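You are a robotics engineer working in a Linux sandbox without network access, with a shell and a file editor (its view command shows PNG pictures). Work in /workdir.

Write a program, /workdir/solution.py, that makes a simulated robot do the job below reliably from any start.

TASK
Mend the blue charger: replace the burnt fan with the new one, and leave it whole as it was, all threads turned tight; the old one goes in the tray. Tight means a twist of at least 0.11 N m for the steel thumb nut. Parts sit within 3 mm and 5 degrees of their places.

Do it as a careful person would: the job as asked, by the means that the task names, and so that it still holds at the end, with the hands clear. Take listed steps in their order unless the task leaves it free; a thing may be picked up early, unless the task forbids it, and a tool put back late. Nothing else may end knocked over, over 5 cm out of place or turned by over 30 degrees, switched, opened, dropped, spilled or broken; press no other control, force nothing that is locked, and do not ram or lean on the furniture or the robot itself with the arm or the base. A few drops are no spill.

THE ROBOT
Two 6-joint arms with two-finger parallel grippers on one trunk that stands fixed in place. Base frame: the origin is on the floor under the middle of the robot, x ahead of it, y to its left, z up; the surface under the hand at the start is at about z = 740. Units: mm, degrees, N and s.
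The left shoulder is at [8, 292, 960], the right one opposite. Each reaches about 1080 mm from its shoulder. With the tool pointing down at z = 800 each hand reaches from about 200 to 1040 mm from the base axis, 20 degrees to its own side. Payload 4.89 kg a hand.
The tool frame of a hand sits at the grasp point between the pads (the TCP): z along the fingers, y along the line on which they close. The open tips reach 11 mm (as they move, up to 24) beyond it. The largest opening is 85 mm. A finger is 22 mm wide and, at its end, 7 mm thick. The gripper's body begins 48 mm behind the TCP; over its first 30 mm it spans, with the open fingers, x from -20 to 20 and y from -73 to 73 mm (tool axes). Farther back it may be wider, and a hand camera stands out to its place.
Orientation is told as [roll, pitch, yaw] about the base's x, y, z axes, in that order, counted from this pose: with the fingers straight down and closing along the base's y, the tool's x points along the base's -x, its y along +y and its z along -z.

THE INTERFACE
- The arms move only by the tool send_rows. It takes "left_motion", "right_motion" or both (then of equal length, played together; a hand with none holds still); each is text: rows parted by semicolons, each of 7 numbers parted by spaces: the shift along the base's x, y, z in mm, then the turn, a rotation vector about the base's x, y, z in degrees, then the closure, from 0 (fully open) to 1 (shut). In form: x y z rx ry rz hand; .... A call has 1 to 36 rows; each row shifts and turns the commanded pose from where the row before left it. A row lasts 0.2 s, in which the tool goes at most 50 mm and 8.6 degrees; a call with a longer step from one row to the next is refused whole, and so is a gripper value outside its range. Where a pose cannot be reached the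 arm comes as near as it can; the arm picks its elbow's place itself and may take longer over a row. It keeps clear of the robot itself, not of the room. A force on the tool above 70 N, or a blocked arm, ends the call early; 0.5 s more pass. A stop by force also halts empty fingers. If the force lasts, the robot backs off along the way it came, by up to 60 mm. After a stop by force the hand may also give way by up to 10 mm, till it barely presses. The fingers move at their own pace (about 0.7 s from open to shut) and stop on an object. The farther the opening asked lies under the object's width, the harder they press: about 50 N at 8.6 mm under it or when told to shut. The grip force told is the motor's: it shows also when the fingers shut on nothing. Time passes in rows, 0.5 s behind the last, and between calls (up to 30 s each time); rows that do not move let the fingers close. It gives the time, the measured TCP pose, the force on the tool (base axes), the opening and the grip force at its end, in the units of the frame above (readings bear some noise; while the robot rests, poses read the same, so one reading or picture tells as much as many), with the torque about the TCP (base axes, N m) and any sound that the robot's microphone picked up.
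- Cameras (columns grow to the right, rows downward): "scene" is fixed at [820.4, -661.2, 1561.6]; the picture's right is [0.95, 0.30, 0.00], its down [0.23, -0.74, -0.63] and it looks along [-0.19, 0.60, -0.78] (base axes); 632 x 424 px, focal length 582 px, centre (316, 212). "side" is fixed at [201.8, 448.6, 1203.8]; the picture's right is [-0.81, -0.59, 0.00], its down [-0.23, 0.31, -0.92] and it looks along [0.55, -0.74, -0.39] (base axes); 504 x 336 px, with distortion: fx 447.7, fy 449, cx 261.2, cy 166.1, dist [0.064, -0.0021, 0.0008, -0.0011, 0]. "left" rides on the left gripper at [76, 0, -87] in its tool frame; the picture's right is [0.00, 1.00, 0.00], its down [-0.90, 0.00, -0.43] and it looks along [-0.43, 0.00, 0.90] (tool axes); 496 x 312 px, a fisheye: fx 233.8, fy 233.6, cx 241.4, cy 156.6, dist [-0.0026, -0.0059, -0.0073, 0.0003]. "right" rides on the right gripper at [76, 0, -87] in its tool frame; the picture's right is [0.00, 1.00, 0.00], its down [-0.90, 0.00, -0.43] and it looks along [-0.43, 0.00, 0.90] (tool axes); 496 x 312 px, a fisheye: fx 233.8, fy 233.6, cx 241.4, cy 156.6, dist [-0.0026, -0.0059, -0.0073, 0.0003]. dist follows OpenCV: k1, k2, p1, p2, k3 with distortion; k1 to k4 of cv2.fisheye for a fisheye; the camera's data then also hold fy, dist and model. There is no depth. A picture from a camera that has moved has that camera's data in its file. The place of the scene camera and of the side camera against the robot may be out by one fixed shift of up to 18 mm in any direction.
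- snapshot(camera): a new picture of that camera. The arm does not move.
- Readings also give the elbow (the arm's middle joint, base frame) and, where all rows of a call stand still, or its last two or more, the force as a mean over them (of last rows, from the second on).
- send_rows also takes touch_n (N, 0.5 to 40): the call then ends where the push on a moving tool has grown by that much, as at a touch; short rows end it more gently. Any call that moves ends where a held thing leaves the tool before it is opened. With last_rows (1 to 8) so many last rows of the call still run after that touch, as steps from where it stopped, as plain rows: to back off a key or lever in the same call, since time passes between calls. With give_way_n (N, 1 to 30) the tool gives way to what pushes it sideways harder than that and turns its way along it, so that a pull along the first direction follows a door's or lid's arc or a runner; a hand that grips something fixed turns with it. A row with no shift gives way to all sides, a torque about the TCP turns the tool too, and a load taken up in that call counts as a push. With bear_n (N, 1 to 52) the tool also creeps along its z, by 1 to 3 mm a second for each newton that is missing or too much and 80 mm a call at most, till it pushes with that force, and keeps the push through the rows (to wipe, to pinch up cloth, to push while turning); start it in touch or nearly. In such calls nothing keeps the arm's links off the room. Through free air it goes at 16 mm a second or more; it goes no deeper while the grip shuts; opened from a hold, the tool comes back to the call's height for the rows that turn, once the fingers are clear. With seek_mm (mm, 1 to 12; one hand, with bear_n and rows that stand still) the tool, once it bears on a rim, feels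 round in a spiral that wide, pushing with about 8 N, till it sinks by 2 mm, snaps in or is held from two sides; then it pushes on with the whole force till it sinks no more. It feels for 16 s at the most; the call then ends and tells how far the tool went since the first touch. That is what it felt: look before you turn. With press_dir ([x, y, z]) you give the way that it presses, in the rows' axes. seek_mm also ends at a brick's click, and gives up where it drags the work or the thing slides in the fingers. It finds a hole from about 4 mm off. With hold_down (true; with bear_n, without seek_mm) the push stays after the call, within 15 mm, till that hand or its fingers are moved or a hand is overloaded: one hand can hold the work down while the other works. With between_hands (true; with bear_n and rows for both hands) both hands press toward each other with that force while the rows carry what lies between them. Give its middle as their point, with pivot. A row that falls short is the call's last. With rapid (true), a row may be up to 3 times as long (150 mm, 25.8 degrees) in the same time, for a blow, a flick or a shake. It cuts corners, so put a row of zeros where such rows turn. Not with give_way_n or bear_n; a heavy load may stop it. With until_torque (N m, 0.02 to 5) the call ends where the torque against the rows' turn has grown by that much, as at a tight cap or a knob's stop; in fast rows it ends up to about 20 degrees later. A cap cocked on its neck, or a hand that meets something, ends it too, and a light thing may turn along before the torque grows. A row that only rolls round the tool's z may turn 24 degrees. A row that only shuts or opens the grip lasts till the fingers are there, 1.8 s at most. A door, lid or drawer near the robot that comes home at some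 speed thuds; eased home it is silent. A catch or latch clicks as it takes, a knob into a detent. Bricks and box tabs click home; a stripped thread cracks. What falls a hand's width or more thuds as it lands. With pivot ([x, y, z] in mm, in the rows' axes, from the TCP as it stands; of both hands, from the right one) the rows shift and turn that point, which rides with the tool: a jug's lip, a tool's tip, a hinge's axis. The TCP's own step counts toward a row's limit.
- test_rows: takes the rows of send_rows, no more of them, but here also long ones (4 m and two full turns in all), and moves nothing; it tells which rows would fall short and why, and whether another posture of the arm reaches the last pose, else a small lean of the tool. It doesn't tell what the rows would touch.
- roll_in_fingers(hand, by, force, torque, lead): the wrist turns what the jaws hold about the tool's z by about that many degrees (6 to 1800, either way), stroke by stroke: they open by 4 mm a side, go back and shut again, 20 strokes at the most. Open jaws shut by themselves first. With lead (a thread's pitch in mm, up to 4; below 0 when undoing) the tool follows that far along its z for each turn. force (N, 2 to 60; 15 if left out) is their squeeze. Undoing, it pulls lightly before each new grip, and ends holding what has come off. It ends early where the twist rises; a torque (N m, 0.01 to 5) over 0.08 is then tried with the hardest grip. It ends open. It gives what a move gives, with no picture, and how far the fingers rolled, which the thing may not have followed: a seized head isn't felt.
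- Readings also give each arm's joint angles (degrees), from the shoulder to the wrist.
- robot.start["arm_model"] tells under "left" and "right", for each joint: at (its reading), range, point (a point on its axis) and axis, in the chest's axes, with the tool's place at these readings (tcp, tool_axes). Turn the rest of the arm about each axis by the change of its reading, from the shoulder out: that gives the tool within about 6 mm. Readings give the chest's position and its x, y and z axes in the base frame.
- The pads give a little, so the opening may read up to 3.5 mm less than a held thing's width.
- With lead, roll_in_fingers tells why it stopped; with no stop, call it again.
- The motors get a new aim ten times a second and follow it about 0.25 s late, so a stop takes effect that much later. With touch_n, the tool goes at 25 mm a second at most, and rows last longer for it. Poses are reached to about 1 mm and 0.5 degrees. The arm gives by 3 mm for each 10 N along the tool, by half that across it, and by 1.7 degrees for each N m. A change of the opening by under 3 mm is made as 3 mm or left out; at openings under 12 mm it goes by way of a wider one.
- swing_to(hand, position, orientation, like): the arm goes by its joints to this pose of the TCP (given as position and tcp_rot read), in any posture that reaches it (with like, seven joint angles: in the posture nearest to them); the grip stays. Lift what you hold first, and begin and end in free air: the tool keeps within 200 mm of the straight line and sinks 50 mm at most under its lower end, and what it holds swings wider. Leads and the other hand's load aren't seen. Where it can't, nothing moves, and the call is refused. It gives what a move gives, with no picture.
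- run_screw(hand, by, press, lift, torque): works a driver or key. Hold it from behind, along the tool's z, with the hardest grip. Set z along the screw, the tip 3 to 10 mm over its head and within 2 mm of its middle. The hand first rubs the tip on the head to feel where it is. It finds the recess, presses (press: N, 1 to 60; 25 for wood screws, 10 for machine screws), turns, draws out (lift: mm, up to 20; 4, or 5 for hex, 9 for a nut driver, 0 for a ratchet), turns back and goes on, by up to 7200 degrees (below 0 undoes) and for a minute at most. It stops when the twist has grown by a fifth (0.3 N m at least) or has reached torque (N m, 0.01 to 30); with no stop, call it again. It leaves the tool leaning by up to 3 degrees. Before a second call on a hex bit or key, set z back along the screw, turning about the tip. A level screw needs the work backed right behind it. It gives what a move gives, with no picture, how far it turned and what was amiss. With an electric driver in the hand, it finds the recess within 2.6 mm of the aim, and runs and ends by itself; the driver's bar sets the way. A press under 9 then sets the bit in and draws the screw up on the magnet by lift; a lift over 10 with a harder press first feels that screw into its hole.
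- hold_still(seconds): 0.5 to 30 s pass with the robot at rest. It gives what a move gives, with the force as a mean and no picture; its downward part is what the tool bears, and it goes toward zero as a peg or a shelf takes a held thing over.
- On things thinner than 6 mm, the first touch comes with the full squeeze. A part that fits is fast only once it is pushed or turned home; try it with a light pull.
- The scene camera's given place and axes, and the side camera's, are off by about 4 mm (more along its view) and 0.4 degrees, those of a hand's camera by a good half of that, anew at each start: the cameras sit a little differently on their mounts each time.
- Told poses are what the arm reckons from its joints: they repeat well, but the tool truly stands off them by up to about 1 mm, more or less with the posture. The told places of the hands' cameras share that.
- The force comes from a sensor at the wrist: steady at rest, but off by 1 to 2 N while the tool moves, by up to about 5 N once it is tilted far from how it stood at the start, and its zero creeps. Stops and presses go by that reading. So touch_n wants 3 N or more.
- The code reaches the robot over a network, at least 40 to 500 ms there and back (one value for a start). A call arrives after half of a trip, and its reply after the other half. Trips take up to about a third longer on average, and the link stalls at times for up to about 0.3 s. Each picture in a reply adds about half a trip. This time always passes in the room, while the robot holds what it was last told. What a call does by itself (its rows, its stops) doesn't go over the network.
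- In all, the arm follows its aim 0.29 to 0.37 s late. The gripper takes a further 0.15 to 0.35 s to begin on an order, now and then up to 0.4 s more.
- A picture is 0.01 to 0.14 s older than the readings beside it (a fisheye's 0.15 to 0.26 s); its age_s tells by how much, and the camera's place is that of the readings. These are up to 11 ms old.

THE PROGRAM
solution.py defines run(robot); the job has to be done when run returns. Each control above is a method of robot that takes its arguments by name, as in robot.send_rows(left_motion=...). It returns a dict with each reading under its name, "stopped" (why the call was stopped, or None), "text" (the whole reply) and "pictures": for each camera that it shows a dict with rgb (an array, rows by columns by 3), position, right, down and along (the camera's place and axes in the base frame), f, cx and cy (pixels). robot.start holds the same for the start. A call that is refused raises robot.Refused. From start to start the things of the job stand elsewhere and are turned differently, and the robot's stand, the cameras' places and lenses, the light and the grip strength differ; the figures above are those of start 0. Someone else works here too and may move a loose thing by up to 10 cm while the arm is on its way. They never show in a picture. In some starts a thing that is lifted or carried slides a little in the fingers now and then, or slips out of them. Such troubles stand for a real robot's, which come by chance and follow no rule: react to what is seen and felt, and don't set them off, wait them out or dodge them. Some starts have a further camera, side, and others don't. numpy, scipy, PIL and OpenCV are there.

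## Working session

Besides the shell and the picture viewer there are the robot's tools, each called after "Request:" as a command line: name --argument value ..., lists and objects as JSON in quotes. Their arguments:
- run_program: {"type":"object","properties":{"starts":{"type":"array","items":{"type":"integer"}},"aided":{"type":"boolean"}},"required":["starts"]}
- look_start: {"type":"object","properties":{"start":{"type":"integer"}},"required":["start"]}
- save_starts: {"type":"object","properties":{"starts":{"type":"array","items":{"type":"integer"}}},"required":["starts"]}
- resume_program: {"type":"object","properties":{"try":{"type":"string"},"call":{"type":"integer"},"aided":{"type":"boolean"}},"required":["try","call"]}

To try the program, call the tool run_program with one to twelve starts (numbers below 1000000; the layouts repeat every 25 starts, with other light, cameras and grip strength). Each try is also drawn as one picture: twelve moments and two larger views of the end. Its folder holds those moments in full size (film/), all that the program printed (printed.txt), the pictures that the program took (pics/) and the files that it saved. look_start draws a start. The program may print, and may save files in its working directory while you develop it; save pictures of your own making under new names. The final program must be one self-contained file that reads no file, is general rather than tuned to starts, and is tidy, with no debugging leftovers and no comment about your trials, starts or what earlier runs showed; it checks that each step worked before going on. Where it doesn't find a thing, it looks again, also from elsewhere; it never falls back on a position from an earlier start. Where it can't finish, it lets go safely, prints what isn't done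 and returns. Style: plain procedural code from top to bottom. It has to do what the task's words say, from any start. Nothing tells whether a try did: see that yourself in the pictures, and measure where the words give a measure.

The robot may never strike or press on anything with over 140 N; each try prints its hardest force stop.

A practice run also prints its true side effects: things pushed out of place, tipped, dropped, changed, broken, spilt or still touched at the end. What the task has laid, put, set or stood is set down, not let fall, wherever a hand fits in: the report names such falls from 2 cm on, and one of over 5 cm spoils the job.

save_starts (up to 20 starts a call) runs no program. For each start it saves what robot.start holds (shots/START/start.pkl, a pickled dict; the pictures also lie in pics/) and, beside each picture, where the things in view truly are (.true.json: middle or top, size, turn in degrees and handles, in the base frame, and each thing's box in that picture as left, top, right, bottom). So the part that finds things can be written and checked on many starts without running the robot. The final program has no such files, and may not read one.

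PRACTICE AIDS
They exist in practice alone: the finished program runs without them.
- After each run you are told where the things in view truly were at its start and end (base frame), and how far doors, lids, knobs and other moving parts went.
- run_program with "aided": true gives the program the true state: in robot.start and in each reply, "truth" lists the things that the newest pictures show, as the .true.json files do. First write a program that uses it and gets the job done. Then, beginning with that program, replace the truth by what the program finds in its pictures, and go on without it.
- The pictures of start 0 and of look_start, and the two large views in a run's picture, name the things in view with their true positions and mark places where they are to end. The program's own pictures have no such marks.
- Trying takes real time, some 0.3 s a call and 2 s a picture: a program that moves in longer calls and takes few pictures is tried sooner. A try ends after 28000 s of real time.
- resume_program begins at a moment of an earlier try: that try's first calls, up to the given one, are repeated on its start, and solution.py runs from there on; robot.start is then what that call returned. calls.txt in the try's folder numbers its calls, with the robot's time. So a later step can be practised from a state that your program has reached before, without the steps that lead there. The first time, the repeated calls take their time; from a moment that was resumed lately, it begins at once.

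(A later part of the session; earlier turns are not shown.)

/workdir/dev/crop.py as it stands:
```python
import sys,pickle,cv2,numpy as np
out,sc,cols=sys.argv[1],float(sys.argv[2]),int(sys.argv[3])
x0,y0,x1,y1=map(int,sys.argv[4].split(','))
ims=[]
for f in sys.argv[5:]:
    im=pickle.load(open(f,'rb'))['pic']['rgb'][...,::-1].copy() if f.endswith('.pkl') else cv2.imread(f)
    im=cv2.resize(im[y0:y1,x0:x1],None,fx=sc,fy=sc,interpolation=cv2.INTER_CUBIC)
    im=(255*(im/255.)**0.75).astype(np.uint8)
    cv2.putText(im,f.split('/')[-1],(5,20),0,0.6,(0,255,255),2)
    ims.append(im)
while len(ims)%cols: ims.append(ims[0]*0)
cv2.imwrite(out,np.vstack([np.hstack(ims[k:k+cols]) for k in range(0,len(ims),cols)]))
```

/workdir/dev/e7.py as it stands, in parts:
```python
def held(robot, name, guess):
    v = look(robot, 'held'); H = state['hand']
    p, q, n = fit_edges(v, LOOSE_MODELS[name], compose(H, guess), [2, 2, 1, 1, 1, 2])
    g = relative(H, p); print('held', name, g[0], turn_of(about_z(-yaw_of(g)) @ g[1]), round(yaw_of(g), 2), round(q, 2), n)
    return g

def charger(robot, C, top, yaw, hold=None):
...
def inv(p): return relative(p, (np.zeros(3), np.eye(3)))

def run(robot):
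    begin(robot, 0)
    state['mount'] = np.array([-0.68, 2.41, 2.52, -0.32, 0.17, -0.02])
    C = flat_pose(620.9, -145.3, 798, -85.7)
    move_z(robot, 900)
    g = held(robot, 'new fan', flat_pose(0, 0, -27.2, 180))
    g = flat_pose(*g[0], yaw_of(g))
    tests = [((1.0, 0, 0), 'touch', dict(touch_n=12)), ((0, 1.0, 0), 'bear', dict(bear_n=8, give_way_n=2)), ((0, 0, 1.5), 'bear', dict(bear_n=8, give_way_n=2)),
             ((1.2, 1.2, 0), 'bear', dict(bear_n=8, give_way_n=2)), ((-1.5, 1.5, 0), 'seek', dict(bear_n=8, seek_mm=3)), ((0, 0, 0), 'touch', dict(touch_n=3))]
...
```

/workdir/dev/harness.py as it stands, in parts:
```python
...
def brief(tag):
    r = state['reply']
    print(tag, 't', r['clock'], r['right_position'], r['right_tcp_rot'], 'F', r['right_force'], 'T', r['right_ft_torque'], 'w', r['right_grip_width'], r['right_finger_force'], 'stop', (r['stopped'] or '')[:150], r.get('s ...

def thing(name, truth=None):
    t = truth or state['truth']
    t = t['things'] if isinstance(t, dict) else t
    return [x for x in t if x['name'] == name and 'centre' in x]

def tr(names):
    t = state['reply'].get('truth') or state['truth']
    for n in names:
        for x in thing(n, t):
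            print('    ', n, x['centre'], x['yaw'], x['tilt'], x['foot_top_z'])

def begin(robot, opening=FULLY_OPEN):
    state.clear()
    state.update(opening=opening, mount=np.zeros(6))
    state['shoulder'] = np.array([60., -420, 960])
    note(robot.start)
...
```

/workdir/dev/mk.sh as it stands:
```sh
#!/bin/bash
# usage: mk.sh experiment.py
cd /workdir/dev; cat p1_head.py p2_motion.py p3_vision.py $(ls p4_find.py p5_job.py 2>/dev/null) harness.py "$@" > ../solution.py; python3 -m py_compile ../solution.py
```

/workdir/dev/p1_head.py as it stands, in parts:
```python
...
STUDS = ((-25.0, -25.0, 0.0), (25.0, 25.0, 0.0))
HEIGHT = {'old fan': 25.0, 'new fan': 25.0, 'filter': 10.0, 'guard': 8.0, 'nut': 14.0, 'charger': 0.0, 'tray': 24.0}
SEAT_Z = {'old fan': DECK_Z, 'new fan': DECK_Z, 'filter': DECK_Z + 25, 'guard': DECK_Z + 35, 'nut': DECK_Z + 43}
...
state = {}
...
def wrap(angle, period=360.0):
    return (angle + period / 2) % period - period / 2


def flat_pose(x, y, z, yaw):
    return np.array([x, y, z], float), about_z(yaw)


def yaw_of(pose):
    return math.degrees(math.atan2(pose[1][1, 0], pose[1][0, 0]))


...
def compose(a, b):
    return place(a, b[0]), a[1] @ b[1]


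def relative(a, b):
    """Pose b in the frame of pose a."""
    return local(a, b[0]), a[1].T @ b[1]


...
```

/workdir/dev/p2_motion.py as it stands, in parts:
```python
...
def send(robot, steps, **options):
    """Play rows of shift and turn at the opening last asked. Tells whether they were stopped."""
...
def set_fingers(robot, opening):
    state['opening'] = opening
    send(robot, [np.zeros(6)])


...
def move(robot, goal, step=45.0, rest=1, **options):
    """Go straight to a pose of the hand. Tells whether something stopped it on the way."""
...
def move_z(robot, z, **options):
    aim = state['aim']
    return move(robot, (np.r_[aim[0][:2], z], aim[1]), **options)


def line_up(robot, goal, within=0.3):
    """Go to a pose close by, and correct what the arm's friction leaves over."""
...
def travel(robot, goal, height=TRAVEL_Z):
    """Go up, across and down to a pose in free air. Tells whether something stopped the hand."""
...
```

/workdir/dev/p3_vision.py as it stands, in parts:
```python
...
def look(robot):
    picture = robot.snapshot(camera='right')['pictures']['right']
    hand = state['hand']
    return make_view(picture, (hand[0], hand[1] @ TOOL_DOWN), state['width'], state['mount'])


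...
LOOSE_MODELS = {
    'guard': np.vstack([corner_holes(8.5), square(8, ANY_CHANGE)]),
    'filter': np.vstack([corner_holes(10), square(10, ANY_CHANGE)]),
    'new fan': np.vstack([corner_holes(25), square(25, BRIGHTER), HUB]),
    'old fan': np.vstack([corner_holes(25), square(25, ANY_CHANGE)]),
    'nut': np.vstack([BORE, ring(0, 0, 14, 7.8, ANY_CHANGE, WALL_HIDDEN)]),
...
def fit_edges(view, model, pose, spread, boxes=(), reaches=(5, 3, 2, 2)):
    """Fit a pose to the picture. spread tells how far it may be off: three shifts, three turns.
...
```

Request:
resume_program --try "007_start0" --call 210 --aided true

```text
start 0: the program crashed; ended at 647 s after 91 calls; force stops 0; side effects: fr old was dropped, not set down; picture: runs/011_start0/film.png
truly, at the start (base frame, mm): blue charger middle [622.0, -146.0, 795.0], turned -86.0 degrees; new fan middle [823.0, -61.0, 754.0], turned -100.0 degrees; white dust filter middle [622.0, -146.0, 828.0], turned -86.0 degrees; grey finger guard middle [622.0, -146.0, 837.0], turned -86.0 degrees; steel thumb nut middle [595.0, -122.0, 848.0], turned -86.0 degrees; steel thumb nut middle [648.0, -169.0, 848.0], turned -86.0 degrees; burnt fan middle [622.0, -150.0, 810.0], turned -86.0 degrees; tray top [709.0, 40.0, 746.0], turned -90.0 degrees; silver finned converter middle [694.0, 161.0, 752.0], turned 3.0 degrees; tray middle [709.0, 40.0, 754.0], turned -90.0 degrees; brown return box right front ear middle [607.0, 250.0, 741.0], turned to -0.0 degrees (shut 90.0, open 0.0); brown return box right side middle [676.0, 250.0, 741.0], turned to 0.0 degrees (shut 90.0, open 0.0); brown return box right back ear middle [743.0, 250.0, 741.0], turned to 0.0 degrees (shut 90.0, open 0.0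); brown return box inner wall middle [563.0, 350.0, 741.0], turned to 0.0 degrees (shut 90.0, open 0.0); brown return box wall top middle [585.0, 350.0, 741.0], turned to -0.0 degrees (shut 90.0, open 0.0); brown return box front wall middle [607.0, 350.0, 741.0], turned to -0.0 degrees (shut 90.0, open 0.0)
truly, at the end (base frame, mm): blue charger middle [621.0, -146.0, 795.0], turned -86.0 degrees; new fan middle [622.0, -150.0, 810.0], turned -86.0 degrees; white dust filter middle [750.0, -200.0, 747.0], turned -86.0 degrees; grey finger guard middle [751.0, -300.0, 746.0], turned -86.0 degrees; steel thumb nut middle [602.0, -320.0, 749.0], turned -75.0 degrees; steel thumb nut middle [650.0, -321.0, 749.0], turned 91.0 degrees; burnt fan middle [709.0, 36.0, 758.0], turned -93.0 degrees; tray top [709.0, 40.0, 746.0], turned -90.0 degrees; tray middle [709.0, 40.0, 754.0], turned -90.0 degrees; silver finned converter middle [694.0, 161.0, 752.0], turned 3.0 degrees; brown return box right front ear middle [607.0, 250.0, 741.0], turned to -0.0 degrees (shut 90.0, open 0.0); brown return box right side middle [676.0, 250.0, 741.0], turned to 0.0 degrees (shut 90.0, open 0.0); brown return box right back ear middle [743.0, 250.0, 741.0], turned to 0.0 degrees (shut 90.0, open 0.0); fan leaflet middle [1015.0, -146.0, 874.0], turned -93.0 degrees; brown return box inner wall middle [563.0, 350.0, 741.0], turned to 0.0 degrees (shut 90.0, open 0.0); brown return box wall top middle [585.0, 350.0, 741.0], turned to -0.0 degrees (shut 90.0, open 0.0)
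truly, parts that move: brown return box right front ear turns from 90 (shut) to 0 (open) degrees: -0 at the start, -0 to -0 on the way, -0 at the end; brown return box right side turns from 90 (shut) to 0 (open) degrees: 0 at the start, 0 to 0 on the way, 0 at the end; brown return box right back ear turns from 90 (shut) to 0 (open) degrees: 0 at the start, 0 to 0 on the way, 0 at the end; brown return box inner wall turns from 90 (shut) to 0 (open) degrees: 0 at the start, 0 to 0 on the way, 0 at the end; brown return box wall top turns from 90 (shut) to 0 (open) degrees: -0 at the start, -0 to -0 on the way, -0 at the end; brown return box front wall turns from 90 (shut) to 0 (open) degrees: -0 at the start, -0 to -0 on the way, -0 at the end; brown return box right lid wing turns from 90 (shut) to 0 (open) degrees: 0 at the start, 0 to 0 on the way, 0 at the end; brown return box back wall turns from 90 (shut) to 0 (open) degrees: 0 at the start, 0 to 0 on the way, 0 at the end
0.0] -86.0 0 [798.0, 823.0]
push t 632.6 [621.2, -147.0, 830.0] [0.0, -0.2, 94.2] F [0.2, 0.2, 0.0] T [-0.01, 0.02, 0.02] w 60.0 49.5 stop stopped in row 6 (right hand): the force on the tool changed by as much as was asked; the commanded pose now lies on the row's line, as far along as t 
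     new fan [622.0, -150.0, 810.0] -86.0 0 [798.0, 823.0]
push t 634.4 [621.2, -146.9, 830.0] [0.0, -0.2, 94.2] F [0.1, 0.0, 0.0] T [0.02, 0.01, 0.03] w 60.0 50.0 stop stopped in row 6 (right hand): the force on the tool changed by as much as was asked; the commanded pose now lies on the row's line, as far along as t 
     new fan [622.0, -150.0, 810.0] -86.0 0 [798.0, 823.0]
push t 636.2 [621.2, -146.9, 830.0] [0.0, -0.2, 94.2] F [0.1, 0.1, 0.5] T [-0.01, 0.04, 0.01] w 60.0 49.7 stop stopped in row 6 (right hand): the force on the tool changed by as much as was asked; the commanded pose now lies on the row's line, as far along as t 
     new fan [622.0, -150.0, 810.0] -86.0 0 [798.0, 823.0]
push t 638.0 [621.2, -146.9, 830.0] [0.0, -0.2, 94.2] F [0.3, 0.0, 0.1] T [0.0, 0.03, 0.02] w 60.0 49.6 stop stopped in row 6 (right hand): the force on the tool changed by as much as was asked; the commanded pose now lies on the row's line, as far along as t 
     new fan [622.0, -150.0, 810.0] -86.0 0 [798.0, 823.0]
ease t 639.8 [621.5, -147.2, 831.9] [0.0, -0.2, 94.2] F [0.5, -0.1, -0.6] T [0.04, 0.06, -0.01] w 60.0 49.5 stop  
pull t 642.0 [621.3, -147.2, 835.1] [0.0, -0.2, 94.2] F [0.6, 0.3, -1.1] T [0.0, 0.09, -0.02] w 60.0 49.7 stop  
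     new fan [622.0, -150.0, 815.0] -86.0 0 [803.0, 828.0]
bear t 644.3 [621.4, -147.0, 829.9] [0.0, -0.2, 94.2] F [-4.6, -1.5, 16.6] T [0.33, 0.5, -0.06] w 60.0 49.5 stop  
     new fan [622.0, -150.0, 810.0] -86.0 0 [798.0, 823.0]
open t 645.9 [621.3, -147.0, 829.9] [0.0, -0.2, 94.2] F [0.5, 0.1, 0.1] T [0.0, 0.09, 0.0] w 73.0 0.0 stop  
Traceback (most recent call last):
  File "solution.py", line 483, in run
    move_z(robot, 900)
    ~~~~~~^^^^^^^^^^^^
  File "solution.py", line 168, in move_z
    return move(robot, (np.r_[aim[0][:2], z], aim[1]), **options)
  File "solution.py", line 162, in move
    raise Failed('the hand could not reach %s' % np.round(goal[0]))
<run_path>.Failed: the hand could not reach [ 621. -147.  900.]
```

```bash
cd /workdir; sed 's/stopped in row \([0-9]*\) (right hand): the force on the tool changed.*/TOUCH\1/' runs/011_start0/printed.txt | head -70; tail -3 runs/011_start0/calls.txt; python3 - <<'E'
import pickle,glob
f=sorted(glob.glob('/workdir/runs/011_start0/*.pkl'))[-1]
print(f)
E
```

```text
held new fan [  1.27   0.13 -27.61] [-0.16  0.    0.  ] -179.96 0.96 158
charger [ 620.54 -144.51  798.  ] -85.66 1.0 133
-- 1.0 0 0 {'touch_n': 12} miss [ 0.24 -0.16  0.61]
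  first t 528.7 [620.6, -146.7, 867.1] [-0.4, -0.1, 94.6] F [0.0, -0.3, 0.0] T [0.04, -0.01, 0.01] w 60.0 49.6 stop  
  out t 530.7 [620.2, -146.7, 884.1] [-0.4, -0.1, 94.6] F [-0.2, 0.1, -1.1] T [-0.01, -0.02, -0.03] w 60.0 49.3 stop  
held new fan [  1.66   0.04 -32.42] [ 0.19 -0.37  0.  ] 179.93 0.98 163
charger [ 620.92 -145.54  798.  ] -85.74 1.0 128
-- 0 1.0 0 {'bear_n': 8, 'give_way_n': 2} miss [ 0.08  0.49 -0.28]
  first t 546.0 [621.6, -147.6, 880.1] [-0.1, -0.2, 94.0] F [-0.3, 0.0, -0.6] T [0.02, 0.08, 0.04] w 60.0 49.8 stop TOUCH6
  then t 548.4 [621.3, -147.2, 862.3] [-0.1, -0.2, 94.1] F [0.2, 0.0, -0.2] T [0.01, 0.12, 0.03] w 60.0 49.3 stop  
     new fan [622.0, -151.0, 842.0] -86.0 0 [830.0, 855.0]
     blue charger [621.0, -146.0, 795.0] -86.0 0 [742.0, 849.0]

  out t 550.8 [621.3, -147.4, 889.3] [-0.1, -0.2, 94.1] F [-0.1, -0.2, -1.2] T [0.06, -0.02, -0.01] w 60.0 49.4 stop  
held new fan [  1.96   0.35 -32.52] [ 0.04 -0.41  0.  ] -179.99 0.99 163
charger [ 621.03 -145.3   798.  ] -85.66 1.0 139
-- 0 0 1.5 {'bear_n': 8, 'give_way_n': 2} miss [-0.02 -0.32  0.82]
  first t 565.9 [621.1, -146.7, 879.8] [0.0, 0.3, 95.7] F [-0.3, 0.4, -0.2] T [-0.02, 0.06, 0.01] w 60.0 49.8 stop TOUCH5
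  then t 568.3 [620.8, -146.9, 864.2] [0.0, 0.2, 95.6] F [-0.2, -0.2, 0.8] T [0.05, 0.0, -0.07] w 60.0 49.0 stop  
     new fan [622.0, -150.0, 844.0] -84.0 1 [832.0, 857.0]
     blue charger [621.0, -146.0, 795.0] -86.0 0 [742.0, 849.0]

  out t 570.7 [621.0, -146.9, 888.7] [0.0, 0.3, 95.8] F [0.4, 0.1, -0.9] T [-0.02, 0.06, -0.01] w 60.0 49.6 stop  
held new fan [  1.84   0.1  -32.4 ] [ 0.03 -0.33  0.  ] -179.98 0.99 165
charger [ 620.84 -145.04  798.  ] -85.79 1.0 131
-- 1.2 1.2 0 {'bear_n': 8, 'give_way_n': 2} miss [ 0.66 -0.48  0.3 ]
  first t 587.0 [621.4, -147.4, 873.0] [0.2, -0.2, 94.2] F [-0.4, 0.7, -1.5] T [0.0, 0.04, 0.05] w 60.0 49.6 stop TOUCH10
  then t 589.4 [621.6, -147.5, 847.8] [0.2, -0.1, 94.1] F [-0.2, -0.2, -0.6] T [0.04, -0.02, 0.01] w 60.0 49.4 stop  
     new fan [622.0, -151.0, 828.0] -86.0 0 [815.0, 840.0]
     blue charger [621.0, -146.0, 795.0] -86.0 0 [742.0, 849.0]

  out t 592.6 [621.2, -147.4, 889.4] [0.2, -0.1, 94.1] F [0.2, -0.5, -1.5] T [0.08, 0.03, -0.01] w 60.0 49.8 stop  
held new fan [  1.84   0.08 -32.54] [ 0.17 -0.33  0.  ] -179.95 1.0 166
charger [ 620.92 -145.5   798.  ] -85.72 1.0 131
-- -1.5 1.5 0 {'bear_n': 8, 'seek_mm': 3} miss [ 0.22 -0.12  0.24]
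  first t 605.7 [622.6, -146.2, 881.2] [-0.1, -0.1, 94.2] F [-0.1, 0.0, 0.0] T [-0.02, 0.1, 0.04] w 60.0 49.5 stop TOUCH5
  then t 611.7 [621.3, -146.6, 829.9] [0.0, -0.2, 94.2] F [-0.2, -0.3, 0.5] T [-0.01, 0.01, 0.02] w 60.0 49.4 stop stopped in row 2 (right hand): it sank and bears again, or is held from two sides; the commanded pose is now the measured one 
     new fan [622.0, -150.0, 810.0] -86.0 0 [798.0, 823.0]
     blue charger [621.0, -146.0, 795.0] -86.0 0 [742.0, 849.0]
clock: 611.7
  out t 615.7 [621.9, -146.5, 889.2] [0.0, -0.2, 94.2] F [-0.1, -0.3, -0.9] T [0.07, 0.0, -0.02] w 60.0 49.7 stop  
held new fan [  1.97   0.32 -32.49] [ 0.01 -0.21  0.  ] -179.98 0.99 162
charger [ 620.64 -145.14  798.  ] -85.71 1.0 132
-- 0 0 0 {'touch_n': 3} miss [-0.19 -0.08 -0.11]
  first t 625.1 [621.2, -147.0, 872.1] [0.0, -0.2, 94.2] F [0.2, 0.5, -0.6] T [-0.06, 0.03, 0.0] w 60.0 49.7 stop  
plug t 630.8 [621.3, -147.0, 830.0] [0.0, -0.2, 94.2] F [0.0, 0.0, 0.2] T [0.01, 0.01, 0.01] w 60.0 49.5 stop TOUCH24
     new fan [622.0, -150.0, 810.0] -86.0 0 [798.0, 823.0]
push t 632.6 [621.2, -147.0, 830.0] [0.0, -0.2, 94.2] F [0.2, 0.2, 0.0] T [-0.01, 0.02, 0.02] w 60.0 49.5 stop TOUCH6
     new fan [622.0, -150.0, 810.0] -86.0 0 [798.0, 823.0]
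push t 634.4 [621.2, -146.9, 830.0] [0.0, -0.2, 94.2] F [0.1, 0.0, 0.0] T [0.02, 0.01, 0.03] w 60.0 50.0 stop TOUCH6
     new fan [622.0, -150.0, 810.0] -86.0 0 [798.0, 823.0]
push t 636.2 [621.2, -146.9, 830.0] [0.0, -0.2, 94.2] F [0.1, 0.1, 0.5] T [-0.01, 0.04, 0.01] w 60.0 49.7 stop TOUCH6
     new fan [622.0, -150.0, 810.0] -86.0 0 [798.0, 823.0]
push t 638.0 [621.2, -146.9, 830.0] [0.0, -0.2, 94.2] F [0.3, 0.0, 0.1] T [0.0, 0.03, 0.02] w 60.0 49.6 stop TOUCH6
     new fan [622.0, -150.0, 810.0] -86.0 0 [798.0, 823.0]
ease t 639.8 [621.5, -147.2, 831.9] [0.0, -0.2, 94.2] F [0.5, -0.1, -0.6] T [0.04, 0.06, -0.01] w 60.0 49.5 stop  
pull t 642.0 [621.3, -147.2, 835.1] [0.0, -0.2, 94.2] F [0.6, 0.3, -1.1] T [0.0, 0.09, -0.02] w 60.0 49.7 stop  
     new fan [622.0, -150.0, 815.0] -86.0 0 [803.0, 828.0]
bear t 644.3 [621.4, -147.0, 829.9] [0.0, -0.2, 94.2] F [-4.6, -1.5, 16.6] T [0.33, 0.5, -0.06] w 60.0 49.5 stop  
     new fan [622.0, -150.0, 810.0] -86.0 0 [798.0, 823.0]
open t 645.9 [621.3, -147.0, 829.9] [0.0, -0.2, 94.2] F [0.5, 0.1, 0.1] T [0.0, 0.09, 0.0] w 73.0 0.0 stop  
Traceback (most recent call last):
  File "solution.py", line 483, in run
    move_z(robot, 900)
    ~~~~~~^^^^^^^^^^^^
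  File "solution.py", line 168, in move_z
299 644.3 s send_rows
300 645.9 s send_rows
301 647.3 s send_rows
/workdir/runs/011_start0/012_charger.pkl
```

```bash
cd /workdir/dev; python3 - <<'E'
s=open('e7.py').read()
s=s[:s.index('def run(robot)')]
s+='''
def pick(robot, name, P, yaw, depth, opening):
    travel(robot, flat_pose(*P[0][:2], 860, yaw)); set_fingers(robot, opening)
    for z in (860, 742 + HEIGHT[name] + 40):
        move(robot, flat_pose(*P[0][:2], z, yaw))
        v = look(robot, 'mat_' + name.replace(' ', ''))
        P, q, n = fit_edges(v, LOOSE_MODELS[name], P, [3, 3, 0, 0, 0, 0 if name == 'nut' else 3]); print(name, P[0], round(yaw_of(P), 2), round(q, 2), n)
    if name != 'nut': yaw += wrap(yaw_of(P) - yaw, 180)
    line_up(robot, flat_pose(*P[0][:2], z, yaw))
    move_z(robot, 742 + depth, step=4, touch_n=5); brief('at')
    g = relative(state['hand'], P)
    set_fingers(robot, 0); brief('shut')
    move_z(robot, 800)
    return g

def run(robot):
    begin(robot, 72)
    state['mount'] = np.array([-0.68, 2.41, 2.52, -0.32, 0.17, -0.02])
    C = flat_pose(620.9, -145.3, 798, -85.7)
    send(robot, [[0, 0, 35, 0, 0, 0]] * 2 + [np.zeros(6)]); brief('up 70'); print(state['reply']['text'][-300:])
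    state['aim'] = state['hand']
    top = 'new fan'
    for name, P in (('filter', flat_pose(750, -200, 742, -86)), ('guard', flat_pose(751, -300, 742, -86))):
        g = pick(robot, name, P, -86, 21.5, 72)
        g = held(robot, name, g); g = flat_pose(*g[0], yaw_of(g))
        C = charger(robot, C, top, -86, g)
        g = held(robot, name, g); g = flat_pose(*g[0], yaw_of(g))
        goal = compose(compose(C, flat_pose(0, 0, 54, 0)), inv(g))
        travel(robot, goal); line_up(robot, goal)
        move_z(robot, SEAT_Z[name] - g[0][2] - 2, step=2, touch_n=4); brief('down'); tr(['white dust filter', 'grey finger guard'])
        set_fingers(robot, 72); move_z(robot, 900); top = name
    for P, stud in ((flat_pose(602, -320, 742, 0), STUDS[0]), (flat_pose(650, -321, 742, 0), STUDS[1])):
        g = pick(robot, 'nut', P, -86, 25.5, 30)
        g = held(robot, 'nut', g)
        C = charger(robot, C, top, -86)
        g = held(robot, 'nut', g); g = flat_pose(*g[0], 0)
        goal = compose(compose(C, flat_pose(*stud[:2], 54, 0)), inv(g))
        travel(robot, goal); line_up(robot, goal)
        move_z(robot, 841 - g[0][2], step=1, touch_n=3); brief('down'); tr(['steel thumb nut'])
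        print('nut bottom', state['hand'][0][2] + g[0][2])
        break
'''
open('e8.py','w').write(s)
E
./mk.sh e8.py
```

```text
(no output)
```

Request:
resume_program --try "011_start0" --call 300 --aided true

```text
start 0: the program ran to its end; ended at 755 s after 84 calls; force stops 0; side effects: fr nut0 is still touched; fr old was dropped, not set down; picture: runs/012_start0/film.png
truly, at the start (base frame, mm): blue charger middle [622.0, -146.0, 795.0], turned -86.0 degrees; new fan middle [823.0, -61.0, 754.0], turned -100.0 degrees; white dust filter middle [622.0, -146.0, 828.0], turned -86.0 degrees; grey finger guard middle [622.0, -146.0, 837.0], turned -86.0 degrees; steel thumb nut middle [595.0, -122.0, 848.0], turned -86.0 degrees; steel thumb nut middle [648.0, -169.0, 848.0], turned -86.0 degrees; burnt fan middle [622.0, -150.0, 810.0], turned -86.0 degrees; tray top [709.0, 40.0, 746.0], turned -90.0 degrees; silver finned converter middle [694.0, 161.0, 752.0], turned 3.0 degrees; tray middle [709.0, 40.0, 754.0], turned -90.0 degrees; brown return box right front ear middle [607.0, 250.0, 741.0], turned to -0.0 degrees (shut 90.0, open 0.0); brown return box right side middle [676.0, 250.0, 741.0], turned to 0.0 degrees (shut 90.0, open 0.0); brown return box right back ear middle [743.0, 250.0, 741.0], turned to 0.0 degrees (shut 90.0, open 0.0); brown return box inner wall middle [563.0, 350.0, 741.0], turned to 0.0 degrees (shut 90.0, open 0.0); brown return box wall top middle [585.0, 350.0, 741.0], turned to -0.0 degrees (shut 90.0, open 0.0); brown return box front wall middle [607.0, 350.0, 741.0], turned to -0.0 degrees (shut 90.0, open 0.0)
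truly, at the end (base frame, mm): blue charger middle [621.0, -146.0, 795.0], turned -86.0 degrees; new fan middle [622.0, -151.0, 810.0], turned -86.0 degrees; white dust filter middle [622.0, -146.0, 828.0], turned -85.0 degrees; grey finger guard middle [622.0, -146.0, 837.0], turned -86.0 degrees; steel thumb nut middle [594.0, -123.0, 853.0], turned -72.0 degrees; steel thumb nut middle [650.0, -321.0, 749.0], turned 91.0 degrees; burnt fan middle [709.0, 36.0, 758.0], turned -93.0 degrees; tray top [709.0, 40.0, 746.0], turned -90.0 degrees; tray middle [709.0, 40.0, 754.0], turned -90.0 degrees; silver finned converter middle [694.0, 161.0, 752.0], turned 3.0 degrees; brown return box right front ear middle [607.0, 250.0, 741.0], turned to -0.0 degrees (shut 90.0, open 0.0); brown return box right side middle [676.0, 250.0, 741.0], turned to 0.0 degrees (shut 90.0, open 0.0); brown return box right back ear middle [743.0, 250.0, 741.0], turned to 0.0 degrees (shut 90.0, open 0.0); brown return box inner wall middle [563.0, 350.0, 741.0], turned to 0.0 degrees (shut 90.0, open 0.0); brown return box wall top middle [585.0, 350.0, 741.0], turned to -0.0 degrees (shut 90.0, open 0.0); brown return box front wall middle [607.0, 350.0, 741.0], turned to -0.0 degrees (shut 90.0, open 0.0)
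truly, parts that move: brown return box right front ear turns from 90 (shut) to 0 (open) degrees: -0 at the start, -0 to -0 on the way, -0 at the end; brown return box right side turns from 90 (shut) to 0 (open) degrees: 0 at the start, 0 to 0 on the way, 0 at the end; brown return box right back ear turns from 90 (shut) to 0 (open) degrees: 0 at the start, 0 to 0 on the way, 0 at the end; brown return box inner wall turns from 90 (shut) to 0 (open) degrees: 0 at the start, 0 to 0 on the way, 0 at the end; brown return box wall top turns from 90 (shut) to 0 (open) degrees: -0 at the start, -0 to -0 on the way, -0 at the end; brown return box front wall turns from 90 (shut) to 0 (open) degrees: -0 at the start, -0 to -0 on the way, -0 at the end
 ] -85.65 1.0 158
at t 665.5 [749.9, -199.4, 763.9] [-0.1, 0.1, -85.9] F [-0.1, 0.1, 0.4] T [-0.01, -0.01, 0.0] w 73.0 0.1 stop  
shut t 667.6 [750.0, -199.3, 764.1] [-0.2, 0.0, -85.9] F [0.3, 0.1, 2.6] T [-0.05, 0.08, 0.0] w 60.0 49.3 stop  
held filter [ -0.16   0.31 -22.88] [ 0.2   0.27 -0.  ] 0.07 0.98 125
charger [ 621.1  -145.55  798.  ] -85.42 1.0 131
held filter [  0.2   -0.05 -22.49] [-0.01  0.16  0.  ] -0.05 0.93 116
down t 687.2 [621.1, -145.5, 845.2] [-0.2, 0.0, -85.5] F [-0.2, -0.3, 3.2] T [-0.05, 0.18, 0.0] w 60.0 49.2 stop  
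     white dust filter [622.0, -146.0, 828.0] -86.0 0 [823.0, 833.0]
     grey finger guard [751.0, -300.0, 746.0] -86.0 0 [742.0, 751.0]
guard [ 750.24 -299.77  742.  ] -85.78 0.93 147
guard [ 750.25 -299.87  742.  ] -85.69 0.92 146
at t 707.7 [749.8, -299.9, 763.3] [0.1, 0.3, -86.0] F [0.4, 0.0, -0.1] T [0.0, 0.06, 0.0] w 73.0 0.0 stop  
shut t 709.9 [749.7, -299.9, 763.4] [0.1, 0.3, -86.0] F [0.7, 0.0, -0.2] T [0.0, 0.1, 0.01] w 60.0 49.4 stop  
held guard [ -0.04   0.28 -20.97] [-0.27 -0.4  -0.  ] 0.13 1.0 127
charger [ 621.44 -145.75  798.  ] -85.47 1.0 88
held guard [ -0.07   0.48 -20.02] [ 2.02 -2.23  0.04] 0.84 0.61 77
down t 728.4 [620.9, -145.8, 854.6] [-0.2, 0.0, -86.4] F [-0.7, -0.3, 1.1] T [0.05, -0.03, 0.02] w 60.0 50.3 stop stopped in row 11 (right hand): the force on the tool changed by as much as was asked; the commanded pose now lies on the row's line, as far along as  
     white dust filter [622.0, -146.0, 828.0] -86.0 0 [823.0, 833.0]
     grey finger guard [622.0, -146.0, 837.0] -86.0 0 [833.0, 842.0]
nut [ 601.17 -319.1   742.  ] -0.0 0.83 29
nut [ 601.24 -319.06  742.  ] 0.0 0.94 33
at t 742.4 [601.6, -319.0, 767.8] [0.3, 0.1, -85.8] F [0.7, 0.2, -0.2] T [-0.02, 0.12, 0.02] w 30.4 0.0 stop  
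shut t 743.9 [601.6, -319.0, 767.8] [0.3, 0.1, -85.8] F [0.5, 0.0, -0.4] T [0.0, 0.08, 0.02] w 15.6 49.4 stop  
held nut [  0.62   0.29 -26.27] [ 1.02  0.77 -0.01] 85.81 0.68 19
charger [ 621.24 -145.91  798.  ] -85.51 1.0 407
held nut [  1.36   0.11 -26.33] [ 1.51  0.77 -0.01] 85.8 0.59 16
down t 755.0 [593.6, -121.7, 871.3] [0.2, 0.1, -85.3] F [-1.0, 0.0, -0.6] T [-0.01, 0.14, -0.03] w 15.6 50.0 stop stopped in row 8 (right hand): the force on the tool changed by as much as was asked; the commanded pose now lies on the row's line, as far along as t 
     steel thumb nut [594.0, -123.0, 853.0] -72.0 0 [846.0, 860.0]
     steel thumb nut [650.0, -321.0, 749.0] 91.0 0 [742.0, 756.0]
nut bottom 844.965255832358
```

```bash
cd /workdir; cat > dev/pr.sh <<'E'
#!/bin/bash
sed 's/stopped in row \([0-9]*\) (right hand): the force on the tool changed.*/TOUCH\1/' /workdir/runs/$1*/printed.txt
E
chmod +x dev/pr.sh; dev/pr.sh 012 | head -20; tail -1 runs/012*/calls.txt
```

```text
up 70 t 650.1 [621.0, -147.6, 889.0] [-0.1, 0.1, 94.9] F [0.2, 0.4, -0.4] T [-0.05, 0.03, -0.01] w 73.0 0.1 stop  
 73.0
right_finger_force: 0.1
right_joint angles: [13.5, 25.1, 0.0, 98.0, 123.2, 90.1, -81.4]
right_elbow: [233.0, -371.1, 1345.0]
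right joints allow a turn about the tool's z of: [250.0, -90.0]
chest position: [-0.0, 0.0, 960.0]
chest axes: [[1.0, 0.0, -0.0001], [0.0, 1.0, 0.0], [0.0001, 0.0, 1.0]]
filter [ 749.66 -199.83  742.  ] -85.6 1.0 158
filter [ 749.76 -199.46  742.  ] -85.65 1.0 158
at t 665.5 [749.9, -199.4, 763.9] [-0.1, 0.1, -85.9] F [-0.1, 0.1, 0.4] T [-0.01, -0.01, 0.0] w 73.0 0.1 stop  
shut t 667.6 [750.0, -199.3, 764.1] [-0.2, 0.0, -85.9] F [0.3, 0.1, 2.6] T [-0.05, 0.08, 0.0] w 60.0 49.3 stop  
held filter [ -0.16   0.31 -22.88] [ 0.2   0.27 -0.  ] 0.07 0.98 125
charger [ 621.1  -145.55  798.  ] -85.42 1.0 131
held filter [  0.2   -0.05 -22.49] [-0.01  0.16  0.  ] -0.05 0.93 116
down t 687.2 [621.1, -145.5, 845.2] [-0.2, 0.0, -85.5] F [-0.2, -0.3, 3.2] T [-0.05, 0.18, 0.0] w 60.0 49.2 stop  
     white dust filter [622.0, -146.0, 828.0] -86.0 0 [823.0, 833.0]
     grey finger guard [751.0, -300.0, 746.0] -86.0 0 [742.0, 751.0]
guard [ 750.24 -299.77  742.  ] -85.78 0.93 147
guard [ 750.25 -299.87  742.  ] -85.69 0.92 146
384 755.0 s send_rows
```

```bash
cd /workdir; ls runs/012_start0/*.pkl | xargs -n1 basename | tr '\n' ' '; python3 dev/crop.py v/a.png 3 3 150,60,340,280 runs/012_start0/005_held.pkl runs/012_start0/008_held.pkl runs/012_start0/009_charger.pkl runs/012_start0/012_mat_nut.pkl runs/012_start0/013_held.pkl runs/012_start0/015_held.pkl
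```

```text
001_mat_filter.pkl 002_mat_filter.pkl 003_held.pkl 004_charger.pkl 005_held.pkl 006_mat_guard.pkl 007_mat_guard.pkl 008_held.pkl 009_charger.pkl 010_held.pkl 011_mat_nut.pkl 012_mat_nut.pkl 013_held.pkl 014_charger.pkl 015_held.pkl 
```

View /workdir/v/a.png

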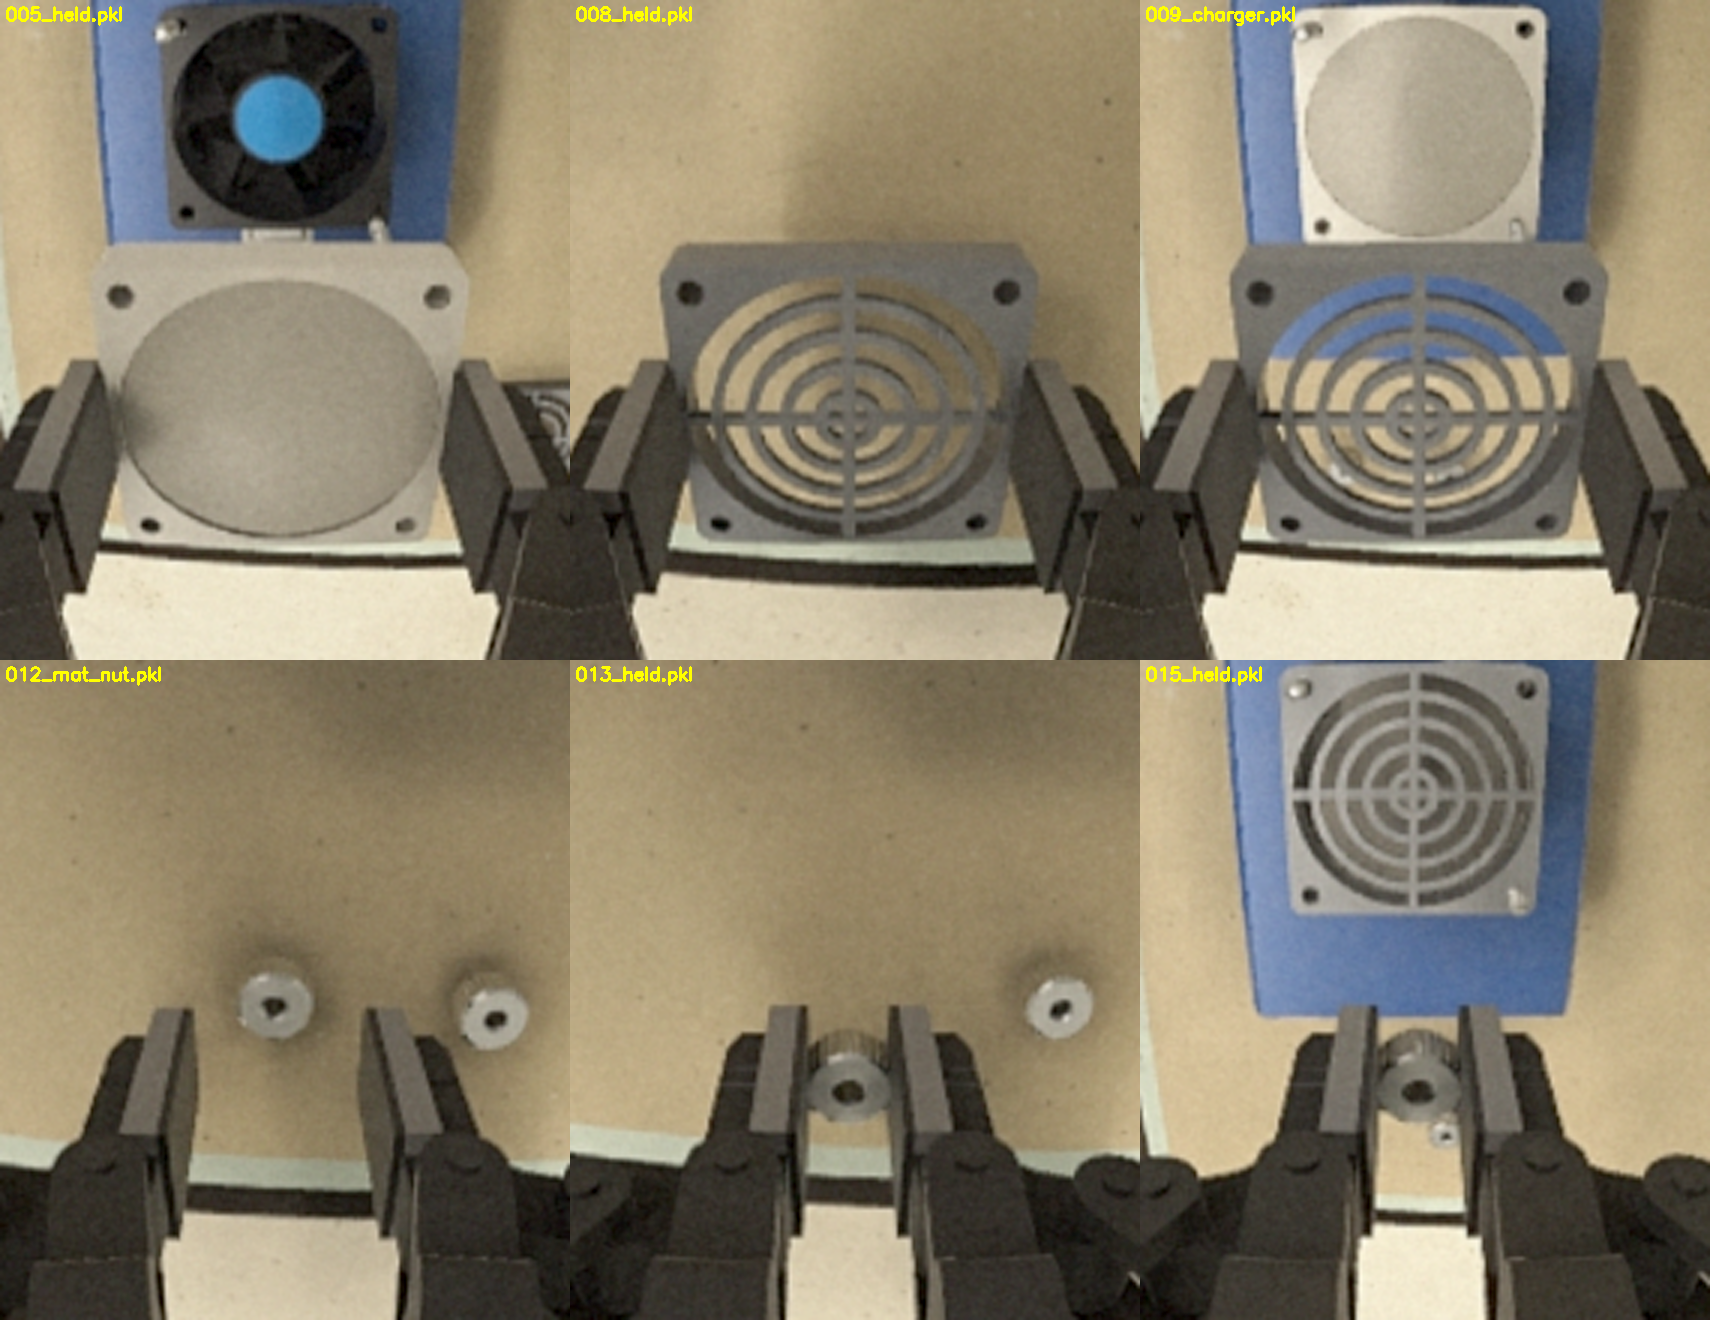

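```bash
cd /workdir/dev; cat > e9.py <<'E'

def tq():
    r = state['reply']; return '%.3f F%s z%.1f yaw%.1f w%.1f/%.0f %s %s' % (r['right_ft_torque'][2], r['right_force'], r['right_position'][2], r['right_tcp_rot'][2], r['right_grip_width'], r['right_finger_force'], (r['stopped'] or '')[:110], r.get('sound', ''))

def roll(robot, angle, per_row, rise=0.0, **opt):
    n = math.ceil(abs(angle) / per_row); w0 = state['wrist']
    s = send(robot, [np.r_[0, 0, rise, 0, 0, angle] / n] * n + [np.zeros(6)] * 1, **opt)
    return s, w0 - state['wrist']

def run(robot):
    begin(robot, 0)
    X = state['hand'][0].copy()
    move_z(robot, X[2] - 1); print('press', tq())
    total = 0
    s, a = roll(robot, state['wrist'] - 165, 22, -0.2, until_torque=0.06); total += a; print('first', a, tq())
    for k in range(9):
        set_fingers(robot, 25); print(' open', tq())
        roll(robot, state['wrist'] + 165, 23.5)
        line_up(robot, flat_pose(X[0], X[1], 866.5 + max(0, 4.5 + total / 360 * 0.8), yaw_of(state['hand'])))
        set_fingers(robot, 12); print(' shut', tq())
        s, a = roll(robot, state['wrist'] - 165, 20 if total > -1500 else 10, -0.8, until_torque=0.06); total += a; print('stroke', k, round(a), round(total), tq()); tr(['steel thumb nut'])
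        if s: break
    send(robot, [np.zeros(6)] * 5); print('rest', tq())
    set_fingers(robot, 25); send(robot, [np.zeros(6)] * 5); print('zero', tq())
    roll(robot, state['wrist'] + 100, 23.5); send(robot, [np.zeros(6)] * 5); print('zero', tq())
    set_fingers(robot, 0); send(robot, [np.zeros(6)] * 5); print('shut', tq())
    for k in range(30):
        send(robot, [[0, 0, 0, 0, 0, -3]] + [np.zeros(6)] * 4); print(k, tq(), thing('steel thumb nut', state['reply']['truth'])[0]['yaw'], thing('blue charger', state['reply']['truth'])[0]['yaw'])
        if abs(state['reply']['right_ft_torque'][2]) > 0.7: break
    set_fingers(robot, 25); send(robot, [np.zeros(6)] * 5); print('zero', tq())
    move_z(robot, 900)
E
./mk.sh e9.py
```

```text
(no output)
```

Request:
resume_program --try "012_start0" --call 384 --aided true

```text
start 0: the program ran to its end; ended at 954 s after 107 calls; force stops 0; side effects: fr old was dropped, not set down; picture: runs/013_start0/film.png
truly, at the start (base frame, mm): blue charger middle [622.0, -146.0, 795.0], turned -86.0 degrees; new fan middle [823.0, -61.0, 754.0], turned -100.0 degrees; white dust filter middle [622.0, -146.0, 828.0], turned -86.0 degrees; grey finger guard middle [622.0, -146.0, 837.0], turned -86.0 degrees; steel thumb nut middle [595.0, -122.0, 848.0], turned -86.0 degrees; steel thumb nut middle [648.0, -169.0, 848.0], turned -86.0 degrees; burnt fan middle [622.0, -150.0, 810.0], turned -86.0 degrees; tray top [709.0, 40.0, 746.0], turned -90.0 degrees; silver finned converter middle [694.0, 161.0, 752.0], turned 3.0 degrees; tray middle [709.0, 40.0, 754.0], turned -90.0 degrees; brown return box right front ear middle [607.0, 250.0, 741.0], turned to -0.0 degrees (shut 90.0, open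 0.0); brown return box right side middle [676.0, 250.0, 741.0], turned to 0.0 degrees (shut 90.0, open 0.0); brown return box right back ear middle [743.0, 250.0, 741.0], turned to 0.0 degrees (shut 90.0, open 0.0); brown return box inner wall middle [563.0, 350.0, 741.0], turned to 0.0 degrees (shut 90.0, open 0.0); brown return box wall top middle [585.0, 350.0, 741.0], turned to -0.0 degrees (shut 90.0, open 0.0); brown return box front wall middle [607.0, 350.0, 741.0], turned to -0.0 degrees (shut 90.0, open 0.0)
truly, at the end (base frame, mm): blue charger middle [621.0, -146.0, 795.0], turned -86.0 degrees; new fan middle [622.0, -151.0, 810.0], turned -86.0 degrees; white dust filter middle [621.0, -146.0, 828.0], turned -86.0 degrees; grey finger guard middle [621.0, -146.0, 837.0], turned -86.0 degrees; steel thumb nut middle [594.0, -123.0, 848.0], turned -128.0 degrees; steel thumb nut middle [650.0, -321.0, 749.0], turned 91.0 degrees; burnt fan middle [709.0, 36.0, 758.0], turned -93.0 degrees; tray top [709.0, 40.0, 746.0], turned -90.0 degrees; tray middle [709.0, 40.0, 754.0], turned -90.0 degrees; silver finned converter middle [694.0, 161.0, 752.0], turned 3.0 degrees; brown return box right front ear middle [607.0, 250.0, 741.0], turned to -0.0 degrees (shut 90.0, open 0.0); brown return box right side middle [676.0, 250.0, 741.0], turned to 0.0 degrees (shut 90.0, open 0.0); brown return box right back ear middle [743.0, 250.0, 741.0], turned to 0.0 degrees (shut 90.0, open 0.0); brown return box inner wall middle [563.0, 350.0, 741.0], turned to 0.0 degrees (shut 90.0, open 0.0); brown return box wall top middle [585.0, 350.0, 741.0], turned to -0.0 degrees (shut 90.0, open 0.0); brown return box front wall middle [607.0, 350.0, 741.0], turned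 to -0.0 degrees (shut 90.0, open 0.0)
truly, parts that move: brown return box right front ear turns from 90 (shut) to 0 (open) degrees: -0 at the start, -0 to -0 on the way, -0 at the end; brown return box right side turns from 90 (shut) to 0 (open) degrees: 0 at the start, 0 to 0 on the way, 0 at the end; brown return box right back ear turns from 90 (shut) to 0 (open) degrees: 0 at the start, 0 to 0 on the way, 0 at the end; brown return box inner wall turns from 90 (shut) to 0 (open) degrees: 0 at the start, 0 to 0 on the way, 0 at the end; brown return box wall top turns from 90 (shut) to 0 (open) degrees: -0 at the start, -0 to -0 on the way, -0 at the end; brown return box front wall turns from 90 (shut) to 0 (open) degrees: -0 at the start, -0 to -0 on the way, -0 at the end
1 w15.6/19 stopped in row 12 (right hand): the torque grew by the amount asked; the commanded pose is now the measured on 
     steel thumb nut [594.0, -123.0, 848.0] -60.0 0 [841.0, 855.0]
     steel thumb nut [650.0, -321.0, 749.0] 91.0 0 [742.0, 756.0]
rest 0.000 F[0.9, 0.3, -0.7] z866.5 yaw73.2 w15.6/19  
zero -0.010 F[0.7, 0.6, -0.6] z866.5 yaw73.2 w24.7/0  
zero -0.010 F[0.8, 0.2, -0.5] z866.4 yaw116.4 w24.7/0  
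shut -0.010 F[1.2, 0.3, -0.4] z866.4 yaw116.4 w16.0/50  
0 0.010 F[0.8, 0.4, -0.5] z866.4 yaw113.6 w16.0/50   -63.0 -86.0
1 0.010 F[0.7, 0.8, -0.9] z866.4 yaw110.5 w16.0/50   -66.0 -86.0
2 -0.010 F[1.2, 0.3, -0.4] z866.4 yaw107.8 w16.0/51   -69.0 -86.0
3 0.020 F[0.7, 0.3, -0.6] z866.4 yaw104.5 w16.0/50   -72.0 -86.0
4 0.020 F[0.9, -0.2, -0.3] z866.4 yaw101.7 w16.0/50   -75.0 -86.0
5 0.040 F[0.5, 0.3, -0.5] z866.4 yaw98.6 w16.0/49   -78.0 -86.0
6 0.030 F[1.4, 0.4, -0.4] z866.4 yaw95.5 w16.0/50   -81.0 -86.0
7 0.040 F[1.0, 0.7, -0.4] z866.4 yaw92.8 w16.0/50   -84.0 -86.0
8 0.030 F[0.5, 0.4, -0.1] z866.4 yaw89.7 w16.0/49   -87.0 -86.0
9 0.050 F[0.2, 0.3, -0.2] z866.4 yaw86.6 w16.0/49   -90.0 -86.0
10 0.030 F[0.5, 0.7, 0.0] z866.4 yaw83.5 w16.0/50   -93.0 -86.0
11 0.040 F[0.8, 0.2, -0.7] z866.4 yaw80.5 w16.0/49   -96.0 -86.0
12 0.040 F[1.3, 0.9, -0.5] z866.4 yaw77.6 w15.6/50   -96.0 -86.0
13 0.000 F[1.8, 1.0, -0.7] z866.4 yaw74.6 w15.6/50   -97.0 -86.0
14 0.030 F[-0.3, 0.6, -0.1] z866.4 yaw71.5 w15.6/50   -97.0 -86.0
15 0.020 F[1.7, 0.2, -0.6] z866.4 yaw68.6 w15.6/50   -98.0 -86.0
16 0.050 F[0.8, 0.6, -0.4] z866.4 yaw65.4 w15.2/50   -101.0 -86.0
17 0.080 F[-0.3, 0.6, -0.1] z866.4 yaw62.7 w15.2/49   -103.0 -86.0
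18 0.070 F[0.9, 1.0, -0.3] z866.4 yaw59.7 w15.2/50   -106.0 -86.0
19 0.040 F[-0.2, 0.7, 1.1] z866.4 yaw56.6 w15.2/50   -108.0 -86.0
20 0.050 F[0.7, -0.1, -0.7] z866.4 yaw53.5 w15.2/50   -111.0 -86.0
21 0.070 F[1.7, -0.1, -0.3] z866.3 yaw50.7 w15.6/50   -113.0 -86.0
22 0.090 F[0.2, 0.4, 0.1] z866.3 yaw47.7 w15.6/50   -115.0 -86.0
23 0.060 F[0.8, 1.6, -1.2] z866.3 yaw44.7 w15.6/50   -118.0 -86.0
24 0.100 F[0.5, 0.7, -0.7] z866.3 yaw41.6 w15.6/50   -120.0 -86.0
25 0.090 F[-0.2, -0.9, 0.1] z866.3 yaw38.6 w15.6/50   -123.0 -86.0
26 0.040 F[1.2, -0.4, -0.2] z866.3 yaw35.7 w15.6/49   -125.0 -86.0
27 0.070 F[1.3, -0.8, -0.5] z866.3 yaw32.7 w15.6/50   -127.0 -86.0
28 0.080 F[0.8, 0.1, -0.1] z866.3 yaw29.8 w15.6/50   -127.0 -86.0
29 0.040 F[1.8, 0.1, -0.4] z866.3 yaw26.9 w16.0/50   -128.0 -86.0
zero -0.010 F[0.8, 0.2, -0.4] z866.3 yaw26.4 w25.1/0
```

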